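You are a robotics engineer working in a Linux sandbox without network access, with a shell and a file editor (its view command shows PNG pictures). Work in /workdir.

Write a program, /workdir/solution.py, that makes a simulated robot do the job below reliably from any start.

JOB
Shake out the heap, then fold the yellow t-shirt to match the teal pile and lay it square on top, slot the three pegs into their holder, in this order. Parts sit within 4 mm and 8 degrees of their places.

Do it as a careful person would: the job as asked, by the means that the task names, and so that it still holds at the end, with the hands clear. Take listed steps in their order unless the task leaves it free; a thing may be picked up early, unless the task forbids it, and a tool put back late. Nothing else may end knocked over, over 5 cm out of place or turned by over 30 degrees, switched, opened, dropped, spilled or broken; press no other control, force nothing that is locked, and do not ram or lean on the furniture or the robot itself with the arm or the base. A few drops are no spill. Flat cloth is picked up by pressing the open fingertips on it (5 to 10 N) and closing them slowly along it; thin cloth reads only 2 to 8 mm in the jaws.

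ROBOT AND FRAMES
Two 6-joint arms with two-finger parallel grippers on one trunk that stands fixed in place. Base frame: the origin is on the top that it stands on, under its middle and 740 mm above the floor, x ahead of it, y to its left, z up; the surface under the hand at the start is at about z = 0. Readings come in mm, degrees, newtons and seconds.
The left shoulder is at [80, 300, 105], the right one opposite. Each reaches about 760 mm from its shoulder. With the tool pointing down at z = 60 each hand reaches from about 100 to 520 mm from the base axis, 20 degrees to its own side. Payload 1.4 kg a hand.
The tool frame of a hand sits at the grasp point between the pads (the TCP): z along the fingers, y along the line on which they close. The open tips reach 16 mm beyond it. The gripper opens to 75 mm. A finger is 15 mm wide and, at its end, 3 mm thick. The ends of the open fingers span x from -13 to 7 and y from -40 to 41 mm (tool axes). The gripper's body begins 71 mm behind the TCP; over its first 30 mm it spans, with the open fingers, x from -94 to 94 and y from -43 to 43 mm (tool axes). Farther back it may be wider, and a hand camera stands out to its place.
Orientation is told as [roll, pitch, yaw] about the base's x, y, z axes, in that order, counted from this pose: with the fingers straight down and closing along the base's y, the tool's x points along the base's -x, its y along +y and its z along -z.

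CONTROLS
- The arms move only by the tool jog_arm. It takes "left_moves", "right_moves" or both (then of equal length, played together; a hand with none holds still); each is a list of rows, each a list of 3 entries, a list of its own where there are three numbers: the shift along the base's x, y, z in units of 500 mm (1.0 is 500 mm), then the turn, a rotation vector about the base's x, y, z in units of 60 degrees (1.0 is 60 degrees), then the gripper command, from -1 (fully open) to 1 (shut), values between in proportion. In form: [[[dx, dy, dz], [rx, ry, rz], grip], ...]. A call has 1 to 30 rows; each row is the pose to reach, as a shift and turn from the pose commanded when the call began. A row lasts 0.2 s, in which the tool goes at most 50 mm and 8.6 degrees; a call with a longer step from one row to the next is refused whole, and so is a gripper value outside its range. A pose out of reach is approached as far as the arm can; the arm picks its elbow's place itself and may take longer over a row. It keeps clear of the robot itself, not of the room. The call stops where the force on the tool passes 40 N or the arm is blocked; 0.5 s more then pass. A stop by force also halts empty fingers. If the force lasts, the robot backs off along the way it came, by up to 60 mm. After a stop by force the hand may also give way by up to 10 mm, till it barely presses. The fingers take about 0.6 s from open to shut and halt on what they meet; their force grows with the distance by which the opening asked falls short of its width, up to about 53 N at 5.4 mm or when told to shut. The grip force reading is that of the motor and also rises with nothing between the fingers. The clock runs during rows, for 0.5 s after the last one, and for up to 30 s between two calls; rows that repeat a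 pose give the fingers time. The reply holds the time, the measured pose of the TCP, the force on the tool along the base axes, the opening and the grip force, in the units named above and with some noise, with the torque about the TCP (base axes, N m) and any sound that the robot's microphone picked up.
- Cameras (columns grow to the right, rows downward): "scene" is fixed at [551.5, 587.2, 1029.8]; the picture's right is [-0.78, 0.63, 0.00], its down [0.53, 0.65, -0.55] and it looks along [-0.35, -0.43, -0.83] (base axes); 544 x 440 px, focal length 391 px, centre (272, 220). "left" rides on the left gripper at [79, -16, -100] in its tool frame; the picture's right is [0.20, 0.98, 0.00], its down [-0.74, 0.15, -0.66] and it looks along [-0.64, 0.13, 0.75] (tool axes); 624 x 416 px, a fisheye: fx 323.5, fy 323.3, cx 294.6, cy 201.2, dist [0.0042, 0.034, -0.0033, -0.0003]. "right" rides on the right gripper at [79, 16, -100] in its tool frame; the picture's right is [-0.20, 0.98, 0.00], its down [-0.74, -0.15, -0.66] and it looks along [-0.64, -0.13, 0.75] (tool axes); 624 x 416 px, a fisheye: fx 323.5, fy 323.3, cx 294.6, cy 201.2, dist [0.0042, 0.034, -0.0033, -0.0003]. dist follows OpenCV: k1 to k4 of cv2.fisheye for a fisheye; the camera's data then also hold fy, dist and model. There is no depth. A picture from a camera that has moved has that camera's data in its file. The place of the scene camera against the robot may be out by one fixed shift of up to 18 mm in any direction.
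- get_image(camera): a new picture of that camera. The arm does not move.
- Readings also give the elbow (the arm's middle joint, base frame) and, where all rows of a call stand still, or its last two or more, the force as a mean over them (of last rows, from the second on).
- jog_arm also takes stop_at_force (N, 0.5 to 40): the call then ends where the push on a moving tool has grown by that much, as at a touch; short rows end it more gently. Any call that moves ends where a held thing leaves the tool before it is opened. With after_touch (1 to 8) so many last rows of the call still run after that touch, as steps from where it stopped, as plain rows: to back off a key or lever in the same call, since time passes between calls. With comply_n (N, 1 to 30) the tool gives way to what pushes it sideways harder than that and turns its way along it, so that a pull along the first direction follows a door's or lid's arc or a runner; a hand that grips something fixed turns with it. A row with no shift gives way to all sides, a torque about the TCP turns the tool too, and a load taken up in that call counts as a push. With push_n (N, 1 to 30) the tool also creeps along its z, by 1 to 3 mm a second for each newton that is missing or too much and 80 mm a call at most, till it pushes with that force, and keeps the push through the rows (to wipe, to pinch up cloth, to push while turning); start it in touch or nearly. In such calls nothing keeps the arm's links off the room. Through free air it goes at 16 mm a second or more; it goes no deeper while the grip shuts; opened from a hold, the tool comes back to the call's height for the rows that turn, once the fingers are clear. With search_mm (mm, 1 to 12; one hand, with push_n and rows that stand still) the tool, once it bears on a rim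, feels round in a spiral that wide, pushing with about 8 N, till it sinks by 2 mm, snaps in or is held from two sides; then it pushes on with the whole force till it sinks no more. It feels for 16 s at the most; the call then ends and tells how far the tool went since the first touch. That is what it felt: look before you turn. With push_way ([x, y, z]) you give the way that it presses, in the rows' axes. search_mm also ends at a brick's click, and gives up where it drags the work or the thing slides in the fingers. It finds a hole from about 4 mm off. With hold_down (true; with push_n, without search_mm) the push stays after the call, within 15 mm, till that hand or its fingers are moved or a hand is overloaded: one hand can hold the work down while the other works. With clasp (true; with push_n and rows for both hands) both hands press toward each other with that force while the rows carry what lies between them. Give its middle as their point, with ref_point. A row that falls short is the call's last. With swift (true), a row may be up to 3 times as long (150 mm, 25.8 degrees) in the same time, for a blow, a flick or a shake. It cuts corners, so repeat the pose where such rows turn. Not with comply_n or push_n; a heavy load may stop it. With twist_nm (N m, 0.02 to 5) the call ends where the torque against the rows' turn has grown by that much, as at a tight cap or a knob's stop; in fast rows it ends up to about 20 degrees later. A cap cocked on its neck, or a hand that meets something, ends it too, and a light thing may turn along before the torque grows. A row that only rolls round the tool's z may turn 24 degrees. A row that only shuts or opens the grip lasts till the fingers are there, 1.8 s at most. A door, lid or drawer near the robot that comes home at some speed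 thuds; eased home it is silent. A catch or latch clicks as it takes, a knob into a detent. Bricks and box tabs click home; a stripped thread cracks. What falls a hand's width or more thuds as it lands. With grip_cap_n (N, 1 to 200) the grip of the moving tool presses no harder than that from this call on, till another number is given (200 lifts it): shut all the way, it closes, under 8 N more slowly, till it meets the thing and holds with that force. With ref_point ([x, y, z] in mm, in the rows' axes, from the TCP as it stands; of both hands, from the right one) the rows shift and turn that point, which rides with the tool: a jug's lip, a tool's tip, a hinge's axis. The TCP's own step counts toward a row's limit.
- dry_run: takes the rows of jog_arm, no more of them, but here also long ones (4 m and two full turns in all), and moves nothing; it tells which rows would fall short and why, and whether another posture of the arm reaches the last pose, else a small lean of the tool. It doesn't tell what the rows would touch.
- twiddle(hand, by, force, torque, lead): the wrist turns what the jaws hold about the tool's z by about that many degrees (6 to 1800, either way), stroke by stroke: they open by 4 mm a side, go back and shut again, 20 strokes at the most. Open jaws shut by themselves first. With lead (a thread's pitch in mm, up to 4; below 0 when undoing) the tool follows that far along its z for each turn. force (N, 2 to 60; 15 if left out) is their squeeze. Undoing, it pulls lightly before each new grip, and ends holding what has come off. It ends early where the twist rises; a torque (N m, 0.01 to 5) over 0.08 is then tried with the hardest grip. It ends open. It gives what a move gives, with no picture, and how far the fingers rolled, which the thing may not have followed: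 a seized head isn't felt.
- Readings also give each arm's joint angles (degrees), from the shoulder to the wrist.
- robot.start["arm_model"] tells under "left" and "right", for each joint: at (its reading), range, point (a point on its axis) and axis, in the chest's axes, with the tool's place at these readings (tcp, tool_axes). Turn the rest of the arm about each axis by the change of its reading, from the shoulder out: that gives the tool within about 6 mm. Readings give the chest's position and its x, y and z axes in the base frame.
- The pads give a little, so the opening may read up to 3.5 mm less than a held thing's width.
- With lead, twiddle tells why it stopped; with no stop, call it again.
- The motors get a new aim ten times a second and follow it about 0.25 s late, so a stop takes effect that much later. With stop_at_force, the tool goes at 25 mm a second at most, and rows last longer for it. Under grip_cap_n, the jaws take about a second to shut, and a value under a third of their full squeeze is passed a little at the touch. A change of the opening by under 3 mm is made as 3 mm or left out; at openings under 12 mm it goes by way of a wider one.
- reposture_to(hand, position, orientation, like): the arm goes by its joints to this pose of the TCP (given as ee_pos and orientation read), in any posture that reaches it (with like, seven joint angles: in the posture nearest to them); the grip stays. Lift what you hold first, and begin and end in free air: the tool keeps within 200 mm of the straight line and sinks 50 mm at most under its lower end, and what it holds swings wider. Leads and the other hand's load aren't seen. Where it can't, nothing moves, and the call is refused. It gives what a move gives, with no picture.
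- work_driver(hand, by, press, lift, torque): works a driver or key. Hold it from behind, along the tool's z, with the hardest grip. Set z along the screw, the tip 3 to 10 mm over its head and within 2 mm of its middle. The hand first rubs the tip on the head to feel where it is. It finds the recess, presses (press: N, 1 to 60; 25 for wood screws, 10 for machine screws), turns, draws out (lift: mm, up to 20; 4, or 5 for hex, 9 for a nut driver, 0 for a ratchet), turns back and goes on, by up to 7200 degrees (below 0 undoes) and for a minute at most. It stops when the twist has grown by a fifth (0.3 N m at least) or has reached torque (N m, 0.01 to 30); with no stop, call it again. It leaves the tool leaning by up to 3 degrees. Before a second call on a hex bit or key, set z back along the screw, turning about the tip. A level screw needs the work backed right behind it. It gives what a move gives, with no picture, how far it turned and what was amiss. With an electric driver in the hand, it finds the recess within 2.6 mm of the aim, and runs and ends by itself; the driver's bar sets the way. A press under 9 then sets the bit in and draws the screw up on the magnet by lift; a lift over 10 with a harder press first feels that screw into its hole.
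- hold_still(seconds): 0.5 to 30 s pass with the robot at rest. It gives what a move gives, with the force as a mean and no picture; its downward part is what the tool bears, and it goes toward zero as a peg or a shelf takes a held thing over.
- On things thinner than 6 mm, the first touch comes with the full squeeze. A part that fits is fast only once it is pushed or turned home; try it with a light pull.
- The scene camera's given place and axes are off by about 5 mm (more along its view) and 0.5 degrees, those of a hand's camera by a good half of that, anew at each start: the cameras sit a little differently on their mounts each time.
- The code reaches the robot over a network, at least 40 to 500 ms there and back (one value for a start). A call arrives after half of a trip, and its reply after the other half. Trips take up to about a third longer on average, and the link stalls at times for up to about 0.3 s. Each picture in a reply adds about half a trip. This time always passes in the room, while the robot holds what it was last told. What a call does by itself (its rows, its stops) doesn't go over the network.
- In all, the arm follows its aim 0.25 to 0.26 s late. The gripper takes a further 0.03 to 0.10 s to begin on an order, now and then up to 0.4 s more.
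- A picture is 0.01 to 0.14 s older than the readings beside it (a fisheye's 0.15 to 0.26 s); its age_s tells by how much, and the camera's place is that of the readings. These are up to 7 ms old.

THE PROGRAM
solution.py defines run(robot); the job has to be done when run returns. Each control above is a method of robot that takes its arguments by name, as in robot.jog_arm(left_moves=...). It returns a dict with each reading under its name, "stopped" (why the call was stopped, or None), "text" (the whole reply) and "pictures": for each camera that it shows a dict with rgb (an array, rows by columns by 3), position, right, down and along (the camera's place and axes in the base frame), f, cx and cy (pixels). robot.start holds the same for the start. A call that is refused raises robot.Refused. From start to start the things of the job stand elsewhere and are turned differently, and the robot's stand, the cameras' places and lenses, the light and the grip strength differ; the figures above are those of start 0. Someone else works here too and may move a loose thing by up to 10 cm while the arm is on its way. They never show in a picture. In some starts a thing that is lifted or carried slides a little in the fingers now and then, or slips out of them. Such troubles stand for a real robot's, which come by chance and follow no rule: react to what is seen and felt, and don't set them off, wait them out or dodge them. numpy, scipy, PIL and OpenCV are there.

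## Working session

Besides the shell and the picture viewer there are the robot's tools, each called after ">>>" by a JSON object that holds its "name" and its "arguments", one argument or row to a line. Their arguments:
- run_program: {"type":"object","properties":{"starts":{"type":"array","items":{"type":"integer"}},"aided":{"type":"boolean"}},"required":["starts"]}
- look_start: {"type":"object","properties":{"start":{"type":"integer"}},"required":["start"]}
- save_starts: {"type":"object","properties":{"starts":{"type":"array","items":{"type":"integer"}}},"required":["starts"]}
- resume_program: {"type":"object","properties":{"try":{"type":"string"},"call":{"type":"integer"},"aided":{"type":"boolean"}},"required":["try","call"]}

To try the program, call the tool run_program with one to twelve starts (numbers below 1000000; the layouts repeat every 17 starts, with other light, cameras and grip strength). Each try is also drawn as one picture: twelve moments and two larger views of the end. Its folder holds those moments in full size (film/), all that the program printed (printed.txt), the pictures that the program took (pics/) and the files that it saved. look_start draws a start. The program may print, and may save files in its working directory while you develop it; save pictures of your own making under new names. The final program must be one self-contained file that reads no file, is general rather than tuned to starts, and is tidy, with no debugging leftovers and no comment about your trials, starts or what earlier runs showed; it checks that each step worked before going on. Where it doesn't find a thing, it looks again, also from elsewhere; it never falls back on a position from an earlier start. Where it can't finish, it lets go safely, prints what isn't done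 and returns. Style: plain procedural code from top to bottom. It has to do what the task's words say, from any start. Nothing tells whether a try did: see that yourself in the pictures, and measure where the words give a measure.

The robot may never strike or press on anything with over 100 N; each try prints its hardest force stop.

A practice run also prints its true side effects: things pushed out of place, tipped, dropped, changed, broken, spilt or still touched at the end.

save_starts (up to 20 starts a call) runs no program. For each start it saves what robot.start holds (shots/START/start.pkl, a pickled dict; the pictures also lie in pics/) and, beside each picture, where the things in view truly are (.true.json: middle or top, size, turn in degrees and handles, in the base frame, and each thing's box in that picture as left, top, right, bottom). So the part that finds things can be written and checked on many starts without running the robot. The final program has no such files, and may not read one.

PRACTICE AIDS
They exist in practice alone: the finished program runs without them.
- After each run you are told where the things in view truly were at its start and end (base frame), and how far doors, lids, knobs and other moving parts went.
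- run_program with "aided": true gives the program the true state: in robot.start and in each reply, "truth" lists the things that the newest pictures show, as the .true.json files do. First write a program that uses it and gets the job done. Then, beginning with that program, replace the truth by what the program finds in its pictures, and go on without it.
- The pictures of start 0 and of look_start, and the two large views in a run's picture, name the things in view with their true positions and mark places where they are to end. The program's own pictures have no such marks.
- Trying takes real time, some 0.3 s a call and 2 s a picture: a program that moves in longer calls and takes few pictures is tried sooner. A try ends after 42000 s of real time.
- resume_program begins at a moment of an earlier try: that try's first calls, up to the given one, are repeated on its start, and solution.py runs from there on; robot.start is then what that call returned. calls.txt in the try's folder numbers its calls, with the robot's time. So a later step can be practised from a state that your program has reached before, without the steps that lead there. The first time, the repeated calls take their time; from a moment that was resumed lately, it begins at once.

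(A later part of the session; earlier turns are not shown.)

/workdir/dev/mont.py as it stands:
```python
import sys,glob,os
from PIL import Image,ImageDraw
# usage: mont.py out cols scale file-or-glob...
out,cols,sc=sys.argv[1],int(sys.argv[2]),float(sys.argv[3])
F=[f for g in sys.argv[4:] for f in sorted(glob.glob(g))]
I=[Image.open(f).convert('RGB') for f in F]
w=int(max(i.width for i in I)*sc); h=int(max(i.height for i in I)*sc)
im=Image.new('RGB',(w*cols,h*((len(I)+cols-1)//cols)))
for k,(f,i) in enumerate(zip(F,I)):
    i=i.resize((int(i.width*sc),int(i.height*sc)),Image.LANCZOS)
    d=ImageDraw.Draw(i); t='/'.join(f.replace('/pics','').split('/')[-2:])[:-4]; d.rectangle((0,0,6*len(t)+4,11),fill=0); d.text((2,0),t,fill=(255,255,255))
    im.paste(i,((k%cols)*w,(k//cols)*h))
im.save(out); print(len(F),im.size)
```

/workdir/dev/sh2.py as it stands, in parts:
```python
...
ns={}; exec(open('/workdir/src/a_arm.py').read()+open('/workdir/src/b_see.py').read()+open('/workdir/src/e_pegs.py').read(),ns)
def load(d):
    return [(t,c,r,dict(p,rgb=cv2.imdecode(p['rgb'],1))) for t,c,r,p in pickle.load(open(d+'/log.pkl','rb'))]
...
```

View /tmp/a.jpg

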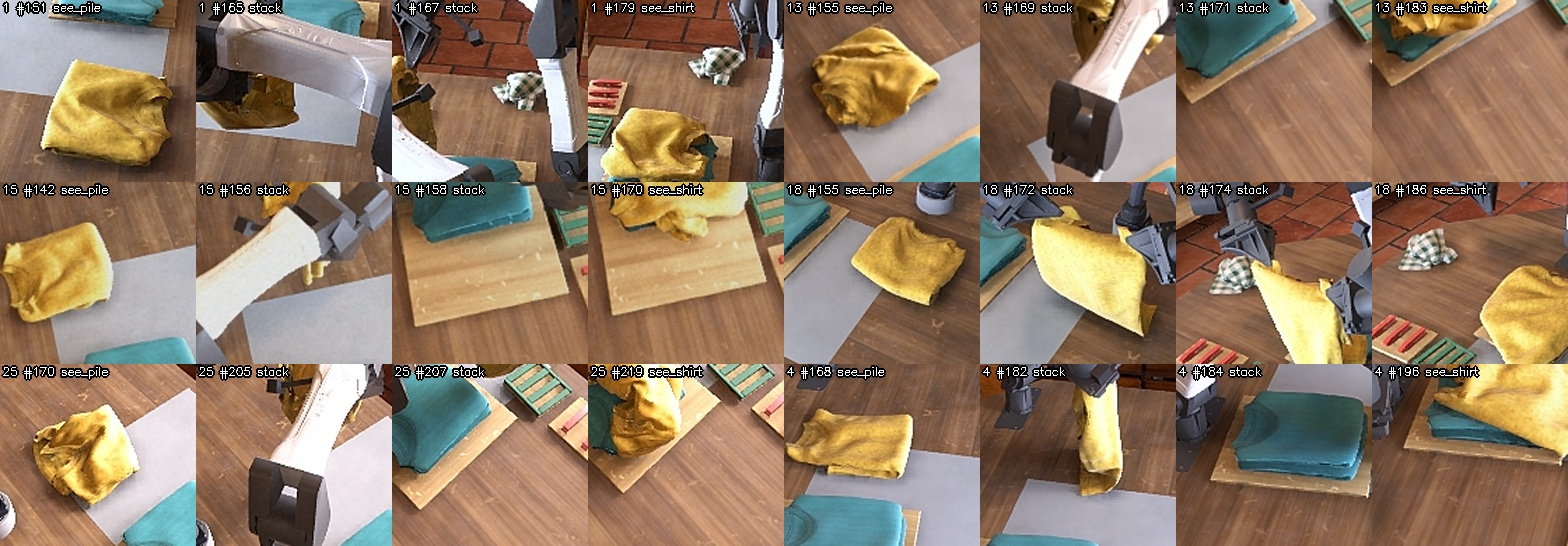

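```bash
cd /workdir; sed -n '40,62p;370,392p;425,480p' runs/026_start7/log.txt | grep -v "TRUTH\|fly" | cut -c1-150; grep errors runs/026_start7/log.txt
```

```text
    left [287.2 287.1  58.5] err [-2. -0.  1.] [-6.9, 1.4, 38.2] F [-3.0, 0.4, -1.4] w 41.0
    right [419.7  98.8  65.7] err [ 1. -1.  4.] [6.7, -27.4, 34.9] F [0.5, -1.0, 1.0] w 41.0
  refine left [287. 290.] guess [0. 0.] shift [-8. -5.] agreed 0.98
    snap 0
  refine right [431. 104.] guess [0. 0.] shift [8. 5.] agreed 0.9
    snap 0
#17 shake_out.take_heap.take t 17.5 wall 105  
    left [283.6 280.5   5.7] err [0. 1. 1.] [-6.0, 3.7, 36.7] F [-1.2, 0.4, 0.8] w 41.0
    right [434.4 114.2  10.3] err [-0. -0.  2.] [7.3, -28.8, 35.8] F [1.7, 2.3, 9.2] w 40.9
#18 shake_out.take_heap.take t 20.1 wall 240  
    left [290.1 261.4  -0.8] err [-6. -3. -5.] [-6.4, 5.3, 36.3] F [-3.4, 2.0, 6.6] w 2.2
    right [427.6 132.5   9.3] err [6. 2. 1.] [7.2, -30.4, 36.2] F [0.8, -2.4, 8.2] w 0.0
MISS ['right']
#19 shake_out.take_heap.take t 22.1 wall 336  
    right [437.1 112.1  58.4] err [ -6.   0. -12.] [7.6, -30.4, 36.0] F [-1.6, -1.6, -1.9] w 16.0
#20 shake_out.take_heap.take t 23.2 wall 389  
    right [424.8 106.4  62.2] err [ 1. -1.  0.] [7.3, -28.7, 35.4] F [4.0, 4.0, 0.4] w 48.1
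  refine right [431. 104.] guess [8. 5.] shift [8. 2.] agreed 0.91
    snap -1
#22 shake_out.take_heap.take t 24.5 wall 446  
#134 fold_sides.fold_side.take t 188.5 wall 2799  
    right [ 466.3 -196.5   57. ] err [ 0. -1. -1.] [5.3, -8.2, -0.4] F [3.6, 0.3, 0.4] w 36.0
  refine right [ 468. -196.] guess [0. 0.] shift [-5.  0.] agreed 0.96
    snap 3
#136 fold_sides.fold_side.take t 189.8 wall 2866  
    right [ 464.4 -191.     5.9] err [ 2. -2.  1.] [5.5, -7.4, -1.5] F [0.9, -0.4, 1.7] w 36.0
#137 fold_sides.fold_side.take t 192.4 wall 3068  
    right [ 462.8 -174.1    3.4] err [-2. -1. -1.] [6.0, -7.3, -1.5] F [0.8, -2.5, 9.9] w 0.0
MISS ['right']
#138 fold_sides.fold_side.take t 194.4 wall 3189  
    right [ 463.1 -196.4   56.2] err [ 0.  4. -8.] [6.5, -8.2, -2.4] F [5.2, 1.3, 1.9] w 16.0
#139 fold_sides.fold_side.take t 195.6 wall 3231  
    right [ 462.2 -190.1   60.9] err [ 1. -1.  3.] [5.9, -8.4, -1.4] F [-1.5, -0.9, -0.3] w 43.0
  refine right [ 468. -193.] guess [-5.  0.] shift [0. 0.] agreed 0.95
    snap 2
#141 fold_sides.fold_side.take t 196.9 wall 3279  
    right [ 467.1 -183.6    6.1] err [-0.  0.  1.] [6.0, -9.1, -2.7] F [-0.5, -0.6, 1.7] w 43.0
#142 fold_sides.fold_side.take t 200.1 wall 3401  
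    right [ 465.7 -165.4    3.6] err [-2. -3. -0.] [5.5, -9.5, -2.3] F [-3.6, -3.7, 9.3] w 2.9
  cuff 336.0 195.0
#153 fold_in_half.take.pinch t 215.5 wall 3620  
    left [528.3  80.9  61.5] err [ 0. -1. -2.] [-12.6, -27.2, -25.6] F [2.8, -0.7, 2.9] w 42.3
    right [508.1 -88.   63.5] err [ 3. -1.  0.] [11.1, -24.7, 49.0] F [-6.6, -1.9, -1.0] w 41.9
  refine left [542.  73.] guess [-2.  2.] shift [-5.  0.] agreed 0.8
    snap -2
  refine right [461. -80.] guess [45. -5.] shift [85. -5.] agreed 0.84
    snap 4
#156 fold_in_half.take.pinch t 217.0 wall 3628  
    left [527.2  82.3  61.7] err [-1.  1. -2.] [-12.4, -28.7, -27.6] F [4.7, -1.1, 1.8] w 42.3
    right [542.1 -89.   65.7] err [ 0. -2. -0.] [16.6, -33.2, 45.2] F [-6.1, -0.8, -1.7] w 41.9
  refine left [544.  75.] guess [-5.  0.] shift [-5.  2.] agreed 0.78
    snap -1
  refine right [459. -77.] guess [85. -5.] shift [110.  -5.] agreed 0.84
#159 fold_in_half.take.pinch t 218.8 wall 3657  
    left [536.7  73.1  15.7] err [1. 0. 5.] [-12.3, -30.6, -29.5] F [0.2, 0.3, 0.4] w 42.3
    right [563.7 -75.   10.7] err [-2.  1. -1.] [13.5, -31.5, 31.0] F [6.0, 0.6, 4.8] w 41.9
#160 fold_in_half.take.pinch t 221.3 wall 3756  
    left [532.8  53.9   2.6] err [ 8. -3. -9.] [-12.6, -33.1, -29.7] F [3.3, 1.3, 9.4] w 3.1
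    right [563.6 -69.8   4.4] err [ 12. -11.  -2.] [10.0, -32.9, 31.7] F [4.4, -4.4, 8.4] w 0.0
MISS ['right']
#161 fold_in_half.take.let_go t 223.2 wall 3829  
    right [568.6 -80.2  58.2] err [-10.  11.  -7.] [12.6, -34.6, 30.1] F [-1.3, -0.2, -2.3] w 16.0
#162 fold_in_half.take.pinch t 224.3 wall 3884  
    right [552.5 -88.1  66.9] err [-1. -1.  1.] [15.4, -35.7, 26.0] F [4.4, 0.9, 0.6] w 49.0
  refine right [459. -77.] guess [110.  -5.] shift [112.   0.] agreed 0.8
#164 fold_in_half.take.pinch t 225.7 wall 3931  
    right [567.8 -68.7  17.5] err [ 1. -1.  4.] [17.2, -40.2, 26.4] F [0.8, -0.1, 0.3] w 49.0
#165 fold_in_half.take.pinch t 228.8 wall 4022  
    right [564.7 -58.8   4.2] err [12. -9. -7.] [14.4, -41.9, 27.0] F [2.5, -8.0, 10.4] w 0.0
MISS ['right']
#166 fold_in_half.take.let_go t 230.7 wall 4081  
    right [568.1 -68.2  57.3] err [-12.  12.  -9.] [17.5, -41.4, 25.7] F [-0.3, -0.8, -1.8] w 16.0
#167 fold_in_half.take.pinch t 231.8 wall 4120  
    right [552.2 -80.5  68.4] err [-1. -1.  0.] [17.4, -45.1, 26.6] F [4.4, 1.7, 0.7] w 56.0
  refine right [459. -77.] guess [112.   0.] shift [112.   0.] agreed 0.74
    snap -10
#169 fold_in_half.take.pinch t 233.2 wall 4171  
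    right [569.8 -72.5  19.9] err [-0.  1.  6.] [16.4, -40.1, 26.9] F [1.0, 0.6, 0.6] w 56.0
#170 fold_in_half.take.pinch t 237.0 wall 4287  
    right [575.8 -44.5   4.5] err [23.  6. -9.] [15.9, -46.2, 27.2] F [3.8, -2.0, 10.1] w 1.6
  half aside -3.0 span 107.0 length 440.0
  fold left start [533.  53.   3.] goal [139.  42.  24.]
  fold right start [576. -44.   5.] goal [ 96. -40.  24.]
#171 fold_in_half.fold.carry t 240.3 wall 4380 stopped in row 10 (right hand): the held thing left the tool; the commanded pose is now the measured on
    left [360.1  50.  135.9] err [221.   8. 112.] [6.5, -52.0, -76.8] F [0.2, -0.2, -0.4] w 2.9
    right [354.2 -49.4 152.8] err [258.  -9. 129.] [-2.5, -47.6, 73.0] F [0.7, 0.1, -0.2] w 0.0
STOPPED the cloth slipped from the fingers
  errors {'left': [0.7, 0.4, 0.3, 3.0, -1.5, 0.4, 1.2, -0.1, 0.5, 0.0, -0.3, 0.2, -0.0], 'right': [-0.9, 0.2, 0.2, 3.3, 1.3, -1.4, 1.1, 1.4, 2.0, 1.3, -0.1, 0.2, -0.2], 'scene': [-11.3, 6.8, -7.5, 0.2, 0.2, 0.0]}
```

```bash
cd /workdir; ls runs/026_start7 | sed -n '/v14[3-9]\|v15[0-9]/p'; python dev/mont.py /tmp/a.png 3 .8 runs/026_start7/v14[6-9]* runs/026_start7/v15[0-5]*
```

```text
v146_fold_sides.see_shirt_scene.jpg
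v149_fold_sides.sharpened.look_down_right.jpg
v151_fold_in_half.take.pinch_left.jpg
v152_fold_in_half.take.pinch_right.jpg
v154_fold_in_half.take.pinch_left.jpg
v155_fold_in_half.take.pinch_right.jpg
v157_fold_in_half.take.pinch_left.jpg
v158_fold_in_half.take.pinch_right.jpg
6 (1497, 704)
```

View /tmp/a.png

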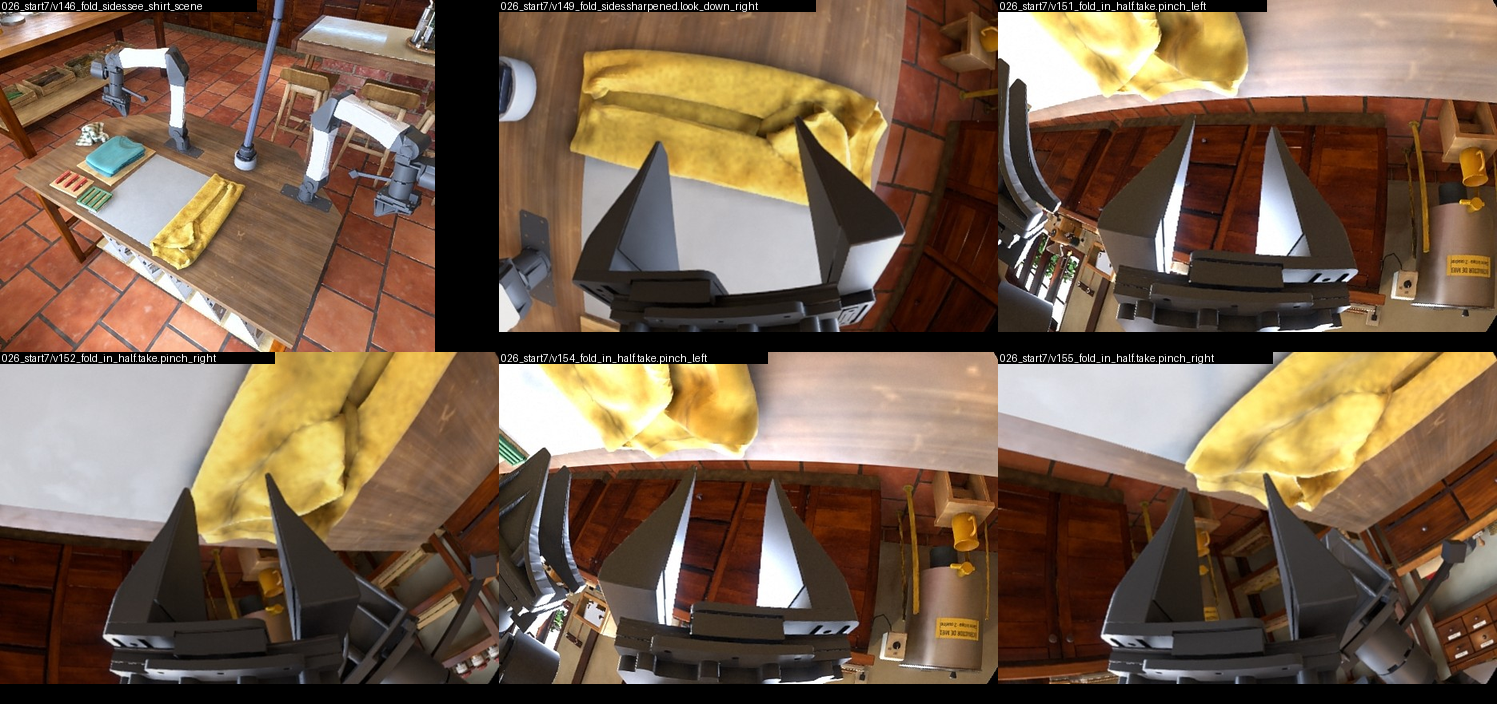

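```bash
cd /workdir; cat > /tmp/t.py <<'E'
import sys; sys.path.insert(0,'/workdir/dev')
from sh2 import *
L=load('runs/026_start7'); st=ns['state']
ims=[]
for n in (146,149):
    t,c,r,p=[e for e in L if e[2]['n']==n][0]
    st['readings']=r; st['errors']=r['errors']
    if c=='scene':
        pts=ns['footprint'](p,ns['yellow'],(350,60),(300,560),2,(7,)); 
        centre=ns['box_of'](pts)[0]; places=ns['grid'](centre,280,2); rough=ns['raster'](pts,centre,280,2)
        v=ns['top_view'](p,places,7); v[ns['morph'](rough,cv2.MORPH_GRADIENT,3)]=(255,0,0)
    else:
        v=ns['top_view'](p,places,8); iv=ns['in_view'](p,c,places,8); y=ns['yellow'](v,2)
        v[ns['morph'](iv,cv2.MORPH_GRADIENT,3)]=(0,0,255); v[ns['morph'](y,cv2.MORPH_GRADIENT,3)]=(255,0,0); print(r['right_grip_width'])
    ims.append(cv2.resize(np.uint8(np.clip(v,0,255))[::-1,::-1,::-1],None,fx=2,fy=2))
cv2.imwrite('/tmp/a.png',np.hstack(ims))
E
python /tmp/t.py
```

```text
75.1
```

View /tmp/a.png

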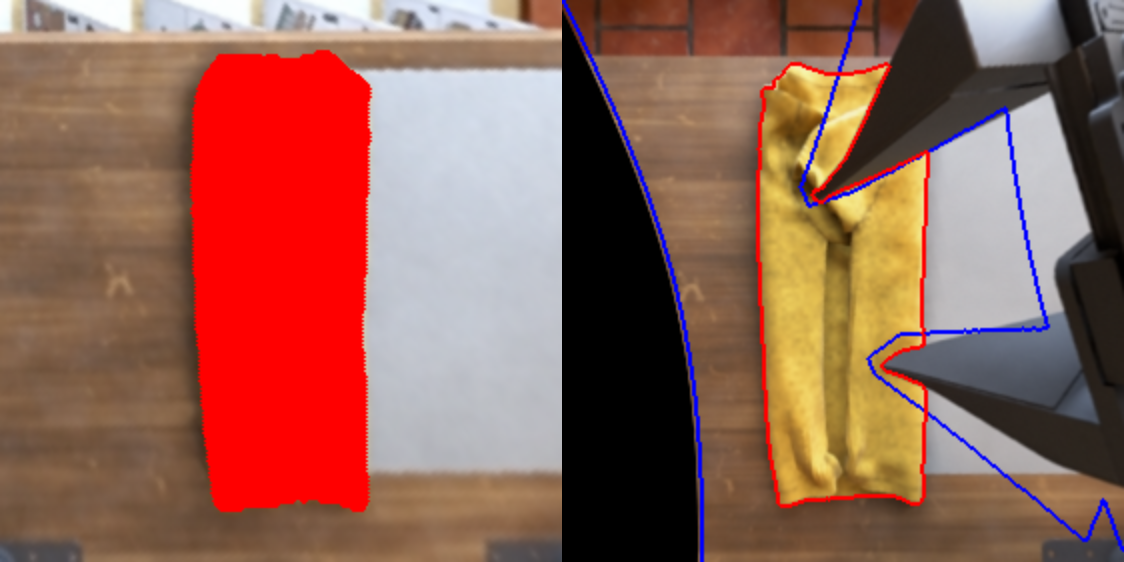

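```bash
cd /workdir; python dev/flare.py runs/026_start{4,8,3,6,0,12,14,5,1} runs/023_start*; for s in 4 8 3 6 0 12 14 5 1; do echo $s $(grep "edges\|  half\|  packet" runs/026_start$s/log.txt | tail -4 | cut -c1-75| tr -s ' ' | tr '\n' '|'); done; cat dev/ed.py; sed -n 1,112p src/fake.py | head -120
```

```text
026_start4   table W 140/131 L 211/192 top 45 | pile W 136/164 farL[103,65] farR[109,-71] nearL[-115,,54] nearR[-85,-107] top 98
026_start8   table W 154/154 L 202/191 top 48 | pile W 151/184 farL[121,80] farR[100,-70] nearL[-70,117] nearR[-83,-67] top 96
026_start3   table W 127/126 L 194/218 top 42 | pile W 126/177 farL[120,68] farR[115,-58] nearL[-81,81] nearR[-72,-96] top 90
026_start6   table W 154/126 L 221/177 top 49 | pile W 144/193 farL[120,69] farR[111,-74] nearL[-78,99] nearR[-66,-93] top 93
026_start0   table W 158/134 L 192/211 top 42 | pile W 136/190 farL[110,48] farR[104,-88] nearL[-85,75] nearR[-93,-115] top 91
026_start12  table W 164/148 L 201/200 top 45 | pile W 156/190 farL[113,61] farR[97,-94] nearL[-70,89] nearR[-89,-100] top 98
026_start14  table W 142/154 L 203/202 top 50 | pile W 139/190 farL[108,62] farR[108,-77] nearL[-68,87] nearR[-87,-103] top 94
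026_start5   table W 166/150 L 199/206 top 42 | pile W 160/206 farL[109,76] farR[112,-84] nearL[-90,84] nearR[-75,-121] top 91
026_start1   table W 152/136 L 225/208 top 43 | pile W 145/223 farL[120,79] farR[117,-67] nearL[-92,100] nearR[-74,-122] top 94
023_start1  
023_start13  table W 186/181 L 184/171 top 37 | pile W 180/210 farL[87,84] farR[88,-96] nearL[-98,114] nearR[-77,-94] top 95
023_start15  table W 189/185 L 190/199 top 41 | pile W 183/219 farL[103,96] farR[113,-87] nearL[-88,98] nearR[-77,-120] top 90
023_start16  table W 178/186 L 203/187 top 38 | pile W 166/200 farL[91,77] farR[99,-89] nearL[-100,,92] nearR[-108,-108] top 87
023_start18  table W 189/193 L 194/185 top 35 | pile W 184/206 farL[91,85] farR[86,-99] nearL[-100,,97] nearR[-103,-109] top 89
023_start21  table W 196/174 L 221/232 top 34 | pile W 189/261 farL[214,33] farR[96,-115] nearL[78,142] nearR[-93,-56] top 81
023_start25  table W 183/174 L 189/196 top 42 | pile W 170/205 farL[101,81] farR[102,-88] nearL[-92,102] nearR[-88,-103] top 93
023_start30  table W 183/187 L 184/197 top 38 | pile W 177/224 farL[78,86] farR[98,-89] nearL[-89,104] nearR[-90,-120] top 87
023_start32  table W 178/179 L 176/165 top 54 | pile W 173/213 farL[76,87] farR[84,-86] nearL[-121,,96] nearR[-101,-116] top 97
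023_start33  table W 186/173 L 196/194 top 40 | pile W 178/220 farL[87,83] farR[94,-95] nearL[-105,,99] nearR[-91,-120] top 87
023_start4  
023_start8   table W 189/182 L 197/198 top 42 | pile W 211/147 farL[-123,,28] farR[51,-92] nearL[-207,-43] nearR[-131,-169] top 104
4 edges right [75, 73, 73, 68, 66, 66, 73]| edges left [64, 67, 71, 72, 70, 71, 69]| half aside -6.0 span 89.0 length 445.0| packet [228. -34.] 5.2 221.0 153.0 fill 0.88 neck (np.float32(1.3959448),|
8 edges right [79, 78, 80, 78, 78, 83, 88]| edges left [71, 75, 78, 78, 78, 77, 77]| half aside 1.0 span 97.0 length 446.0| packet [244. 7.] -0.0 208.0 186.0 fill 0.88 neck (np.float32(0.8675375)|
3 edges right [74, 73, 68, 62, 56, 53, 55]| edges left [56, 58, 62, 65, 83, 110, 76]| half aside -4.0 span 73.0 length 453.0| packet [238. -5.] 3.9 228.0 146.0 fill 0.91 neck (np.float32(0.40262973)|
6 half sunk 4.1 at [-0.9 -5.3 4. ]| half sunk 4.4 at [-1. -3.7 3.6]| half sunk 4.8 at [0.1 7.1 3.4]| half sunk 4.4 at [-1.9 -6.1 3.6]|
0 edges right [67, 65, 63, 62, 59, 53, 54]| edges left [74, 78, 84, 88, 91, 113, 87]| half aside -10.0 span 73.0 length 450.0| packet [214. 33.] 8.6 224.0 165.0 fill 0.9 neck (np.float32(0.8345487), |
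12 edges right [79, 82, 80, 76, 74, 83, 84]| edges left [71, 73, 76, 78, 80, 79, 74]| half aside -3.0 span 107.0 length 446.0| packet [246. 43.] 13.2 218.0 170.0 fill 0.91 neck (np.float32(0.92064774|
14 edges right [67, 71, 70, 67, 63, 61, 56]| edges left [79, 80, 80, 79, 81, 82, 83]| half aside -7.0 span 77.0 length 464.0| packet [240. 42.] 5.5 214.0 167.0 fill 0.9 neck (np.float32(1.2612462), |
5 edges right [75, 77, 79, 78, 76, 75, 71]| edges left [69, 71, 74, 80, 83, 86, 86]| half aside -4.0 span 107.0 length 446.0| packet [244. 9.] -0.0 218.0 180.0 fill 0.83 neck (np.float32(1.2057002)|
1 edges right [74, 75, 80, 75, 74, 80, 82]| edges left [66, 68, 71, 73, 72, 72, 75]| half aside -2.0 span 94.0 length 433.0| packet [235. -12.] -6.0 222.0 178.0 fill 0.9 neck (np.float32(1.2395365),|
import re
A,B,C,D,P=['/workdir/src/%s.py'%n for n in ('a_arm','b_see','c_cloth','d_shirt','e_pegs')]
def sub(f,a,b,cnt=1):
    s=open(f).read(); assert s.count(a)>=1,(f,a); open(f,'w').write(s.replace(a,b) if cnt==0 else s.replace(a,b,cnt))
def redef(f,name,new):
    s=open(f).read(); m=re.search(r'^def %s\(.*?(?=^\n\n\S|\Z)'%name,s,re.S|re.M); assert m,name
    open(f,'w').write(s[:m.start()]+new.lstrip('\n')+s[m.end()+(2 if not new else 0):])
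import pickle, json, numpy as np, sys, os, cv2, time
from scipy.spatial.transform import Rotation as Rot
sys.path.insert(0,'/workdir/dev'); import cam
class Refused(Exception): pass
def sym(pts,x0,y0): return np.array([(x0+s,y0+t) for t,s in pts]+[(x0+s,y0-t) for t,s in pts[::-1]],float)
FLAT=[(160,0),(160,262),(205,258),(242,338),(135,395),(55,428),(0,410)]
def rect(c,yaw,l,w):
    u=np.array([np.cos(np.radians(yaw)),np.sin(np.radians(yaw))]); v=np.array([-u[1],u[0]])
    return np.array([np.array(c[:2])+u*a*l/2+v*b*w/2 for a,b in((1,1),(1,-1),(-1,-1),(-1,1))])
class Fake:
    Refused=Refused
    def __init__(s,i,ns):
        s.ns=ns; s.start=pickle.load(open(f'/workdir/shots/{i}/start.pkl','rb'))
        s.T=s.start['truth']=json.load(open(f'/workdir/shots/{i}/pics/000_scene.true.json'))['things']
        s.r=dict(s.start); s.r['text']=''; s.bad=[]; s.stage='heap'; s.drag=np.zeros(2); s.hook(); s.shut=False; s.gap=[]
        t=[t for t in s.T if 'teal' in t['name']][0]; s.pile=np.array(t['centre'][:2]); s.yaw=t['yaw']-90
        s.mount={}
        for h in('left','right'):
            p,R=s.pose(h); c=s.start['pictures'][h]; s.mount[h]={k:R.T@(np.array(c[k])-(p if k=='position' else 0)) for k in('position','right','down','along')}
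        dice=np.random.default_rng(i); s.err={k:u+dice.normal(size=len(u))*sd for k,(u,sd) in ns['ERRORS'].items()}
    def pose(s,h): return np.array(s.r[h+'_ee_pos']),Rot.from_euler('xyz',s.r[h+'_orientation'],degrees=True).as_matrix()@np.diag([-1.,1,-1])
    def shirt(s):
        V=s.ns['V']; sk=s.ns['state'].get('skew',0); y=8*sk; k=s.stage
        if k=='heap': return np.array([t for t in s.T if 'yellow' in t['name']][0]['corners'])[:,:2]+s.drag,0,2
        if k=='s1': return sym([(158,0),(158,250),(200,240),(245,315)],240,y),0,2
        if k=='cross': return sym(FLAT,0,0)@np.array([[0,1],[-1,0]])+[310,24],0,2
        y=0; hx=V.get('hemx',160); P=sym(FLAT,0,0); T=lambda P: P@s.ns['turn'](s.ns['UP'],sk)[:2,:2].T+s.ns['lane'](0)
        if k=='flat':
            if not hasattr(s,'spread'): P[:,1]=np.clip(P[:,1],-205,205)
            return T(P),0,2
        sg=1 if V.get('order',['left'])[0]=='left' else -1; P[:,1]=y+sg*np.minimum(sg*(P[:,1]-y),94)
        if k=='f1': return T(P),0,3
        P[:,1]=np.clip(P[:,1],y-94,y+94)
        if k=='f2': return T(P),0,3
        if k=='half': return T(rect((80,0),0,220,178)),0,5
        return rect(s.pile,s.yaw,226,188),52,0
    def hook(s):
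        import inspect
        def wrap(name,after):
            f=s.ns[name]
            def g(*a,**k):
                r=f(*a,**k); after([x.function for x in inspect.stack(0)]); return r
            s.ns[name]=g
        def lg(names):
            if 'take' in names: return
            if 'take_heap' in names: s.drag=s.drag+s.ns['pose'](list(s.ns['state']['grip'])[-1])[0][:2]-list(s.ns['state']['grip'].values())[-1]['p']
            for n,k in dict(shake_and_lay='s1',lay_crosswise='cross',lay_in_lane='flat',fold_side='f2' if s.stage=='f1' else 'f1',fold_in_half='half',stack='on',draw_out='s1').items():
                if n in names: s.stage=k
        wrap('let_go',lg)
        s.ns['slot_pegs']=lambda:None; s.ns['neckline']=lambda *a: (3 if s.stage in('half','on') else 0 if s.stage!='s1' or s.ns['V']['A'] else 3,None)
    def jog_arm(s,swift=False,**kw):
        r=dict(s.r); n=0; TIP=s.ns['TIP']; tr={}
        for h in('left','right'):
            v=kw.get(h+'_moves'); p0,R0=s.pose(h); tr[h]=[(p0+R0@TIP,R0)]*30
            if not v: continue
            assert 1<=len(v)<=30 and n in(0,len(v)); n=len(v); pl,Rl=p0,R0
            for j,(d,w,g) in enumerate(v):
                p=p0+np.array(d)*500; R=Rot.from_rotvec(np.array(w)*60,degrees=True).as_matrix()@R0
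                k=3 if swift else 1
                assert np.linalg.norm(p-pl)<=50*k and np.degrees(Rot.from_matrix(R@Rl.T).magnitude())<=8.6*k,(h,p,pl,np.degrees(Rot.from_matrix(R@Rl.T).magnitude()))
                q=s.ns['joints'](h,p+R@TIP,R)
                if (q<[-148,-88,24,-88,-88,-118]).any() or (q>[173,118,175,88,88,118]).any() or min(q[2]-127,q[2]+.35*q[3]-150)>0: s.bad.append((r['time_s'],h,p.round().tolist(),q.round().tolist()))
                if h=='right' and kw.get('push_n') and g<0 and (s.stage in('half','on')) and 'push_board' in [x.function for x in __import__('inspect').stack(0)]:
                    d=(p[:2]-s.pile)[1]
                    if abs(d)<114: s.pile=s.pile+[0,d-np.sign(d)*114]
                pl,Rl=p,R; tr[h][j]=(p+R@TIP,R)
            r[h+'_ee_pos']=p.round(2).tolist(); r[h+'_orientation']=Rot.from_matrix(R@np.diag([-1.,1,-1])).as_euler('xyz',degrees=True).round(2).tolist()
            r[h+'_grip_width']=max(3.9,(1-g)*37.5)
        B=[s.ns['balls'](h,np.array([s.ns['joints'](h,*a) for a in tr[h][:n]])) for h in('left','right')]; RAD=s.ns['RADII']
        g=s.ns['gap'](*B).min(); pole=min((np.linalg.norm(b[...,:2],axis=-1)-RAD).min() for b in B); low=min((b[:,:-1,2]-RAD[:-1]).min() for b in B)
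        if g<28 or pole<48 or low<2: s.gap.append((r['time_s'],round(g),round(pole),round(low)))
        shut=min(r['left_grip_width'],r['right_grip_width'])<4
        s.shut=shut
        r['time_s']=round(r['time_s']+n*.2+.7,1); s.r=r
        return r
    def get_image(s,camera):
        c={k:(np.array(v) if isinstance(v,list) else v) for k,v in s.start['pictures'][camera].items()}
        if camera!='scene':
            p,R=s.pose(camera)
            for k,v in s.mount[camera].items(): c[k]=R@v+(p if k=='position' else 0)
        n=s.ns; read=dict(c); eye=np.array(c['position'],float); eff=np.eye(6)
        if camera!='scene': eff=np.vstack([n['twists'](camera,p+R@n['TIP'],R,eye),np.kron(np.eye(2),R.T)])
        tw=s.err[camera]@eff; c=dict(c,position=eye+tw[:3],**{k:n['turn_by'](tw[3:])@c[k] for k in('right','down','along')})
        im=np.zeros_like(c['rgb']); im[:]=(150,105,70); P,z,lay=s.shirt()
        def draw(P,z,col):
            Q=np.concatenate([np.linspace(a,b,30) for a,b in zip(P,np.roll(P,-1,0))])
            cv2.fillPoly(im,[np.clip(cam.project(c,np.c_[Q,np.full(len(Q),z)]),-2e3,2e3).astype(np.int32)],col)
        if z==0:
            for k in(2,6,12,18,24)[:lay]: draw(P,k,(235,190,60))
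        for k in(8,20,30,40,50): draw(rect(s.pile,s.yaw,225,185),k,(70,160,165))
        t=[t for t in s.T if 'holder' in t['name']][0]; draw(rect(t['centre'],t['yaw'],94,100),16,(70,130,90))
        if z: draw(P,z+10,(235,190,60))
        c=dict(read,rgb=im); s.r=dict(s.r,time_s=round(s.r['time_s']+.4,1))
        return {'pictures':{camera:c},'truth':s.T}
    def report(s):
        n=s.ns; tool=n['tool']; out=[]
        uses=[((490,220,3),tool(0)),((490,-20,12),tool(0,(10,-10))),((180,-140,3),tool(0)),((550,75,3),tool(-35,(20,-15))),((165,75,20),tool(-145,(15,-15))),((320,70,3),tool(0,(0,-35))),((345,-420,66),tool(10,(25,-70)))]
        for h in('left','right'):
            for p,R in uses:
                p=np.array(p,float)
                if h=='right':
                    M=np.diag([1,-1,1]); p=M@p; R=M@R@M
                    if p[1]>400: p,R=np.array([370,-560,66.]),tool(-90)
                out.append((s.err[h]-n['state']['errors'][h])[:7]@n['twists'](h,p,R,p)[:,:3])
        print('calibration errors',' '.join(str(o.round().astype(int)) for o in out)); s.out=np.array(out)
    def hold_still(s,seconds): return s.r
if __name__=='__main__':
    import warnings; warnings.simplefilter('ignore')
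    os.makedirs('/tmp/fk',exist_ok=True); os.chdir('/tmp/fk'); os.system('rm -f *.jpg')
    for i in sys.argv[1:]:
        ns={}; exec(compile(open('/workdir/solution.py').read(),'/workdir/solution.py','exec'),ns); t=time.time()
        open('log.txt','w'); f=Fake(int(i),ns); ns['V']['A']=int(i)%17 in (0,2,3,5,6,7,9,10,11,14); ns['run'](f); f.report(); print('END',i,f.r['time_s'],'cpu %.0f'%(time.time()-t),'bad',list({b[0]:b for b in f.bad}.values())[:12],'gap',f.gap,flush=True); os.system('grep -E "SETBACK|STOP" log.txt|head -3')
```

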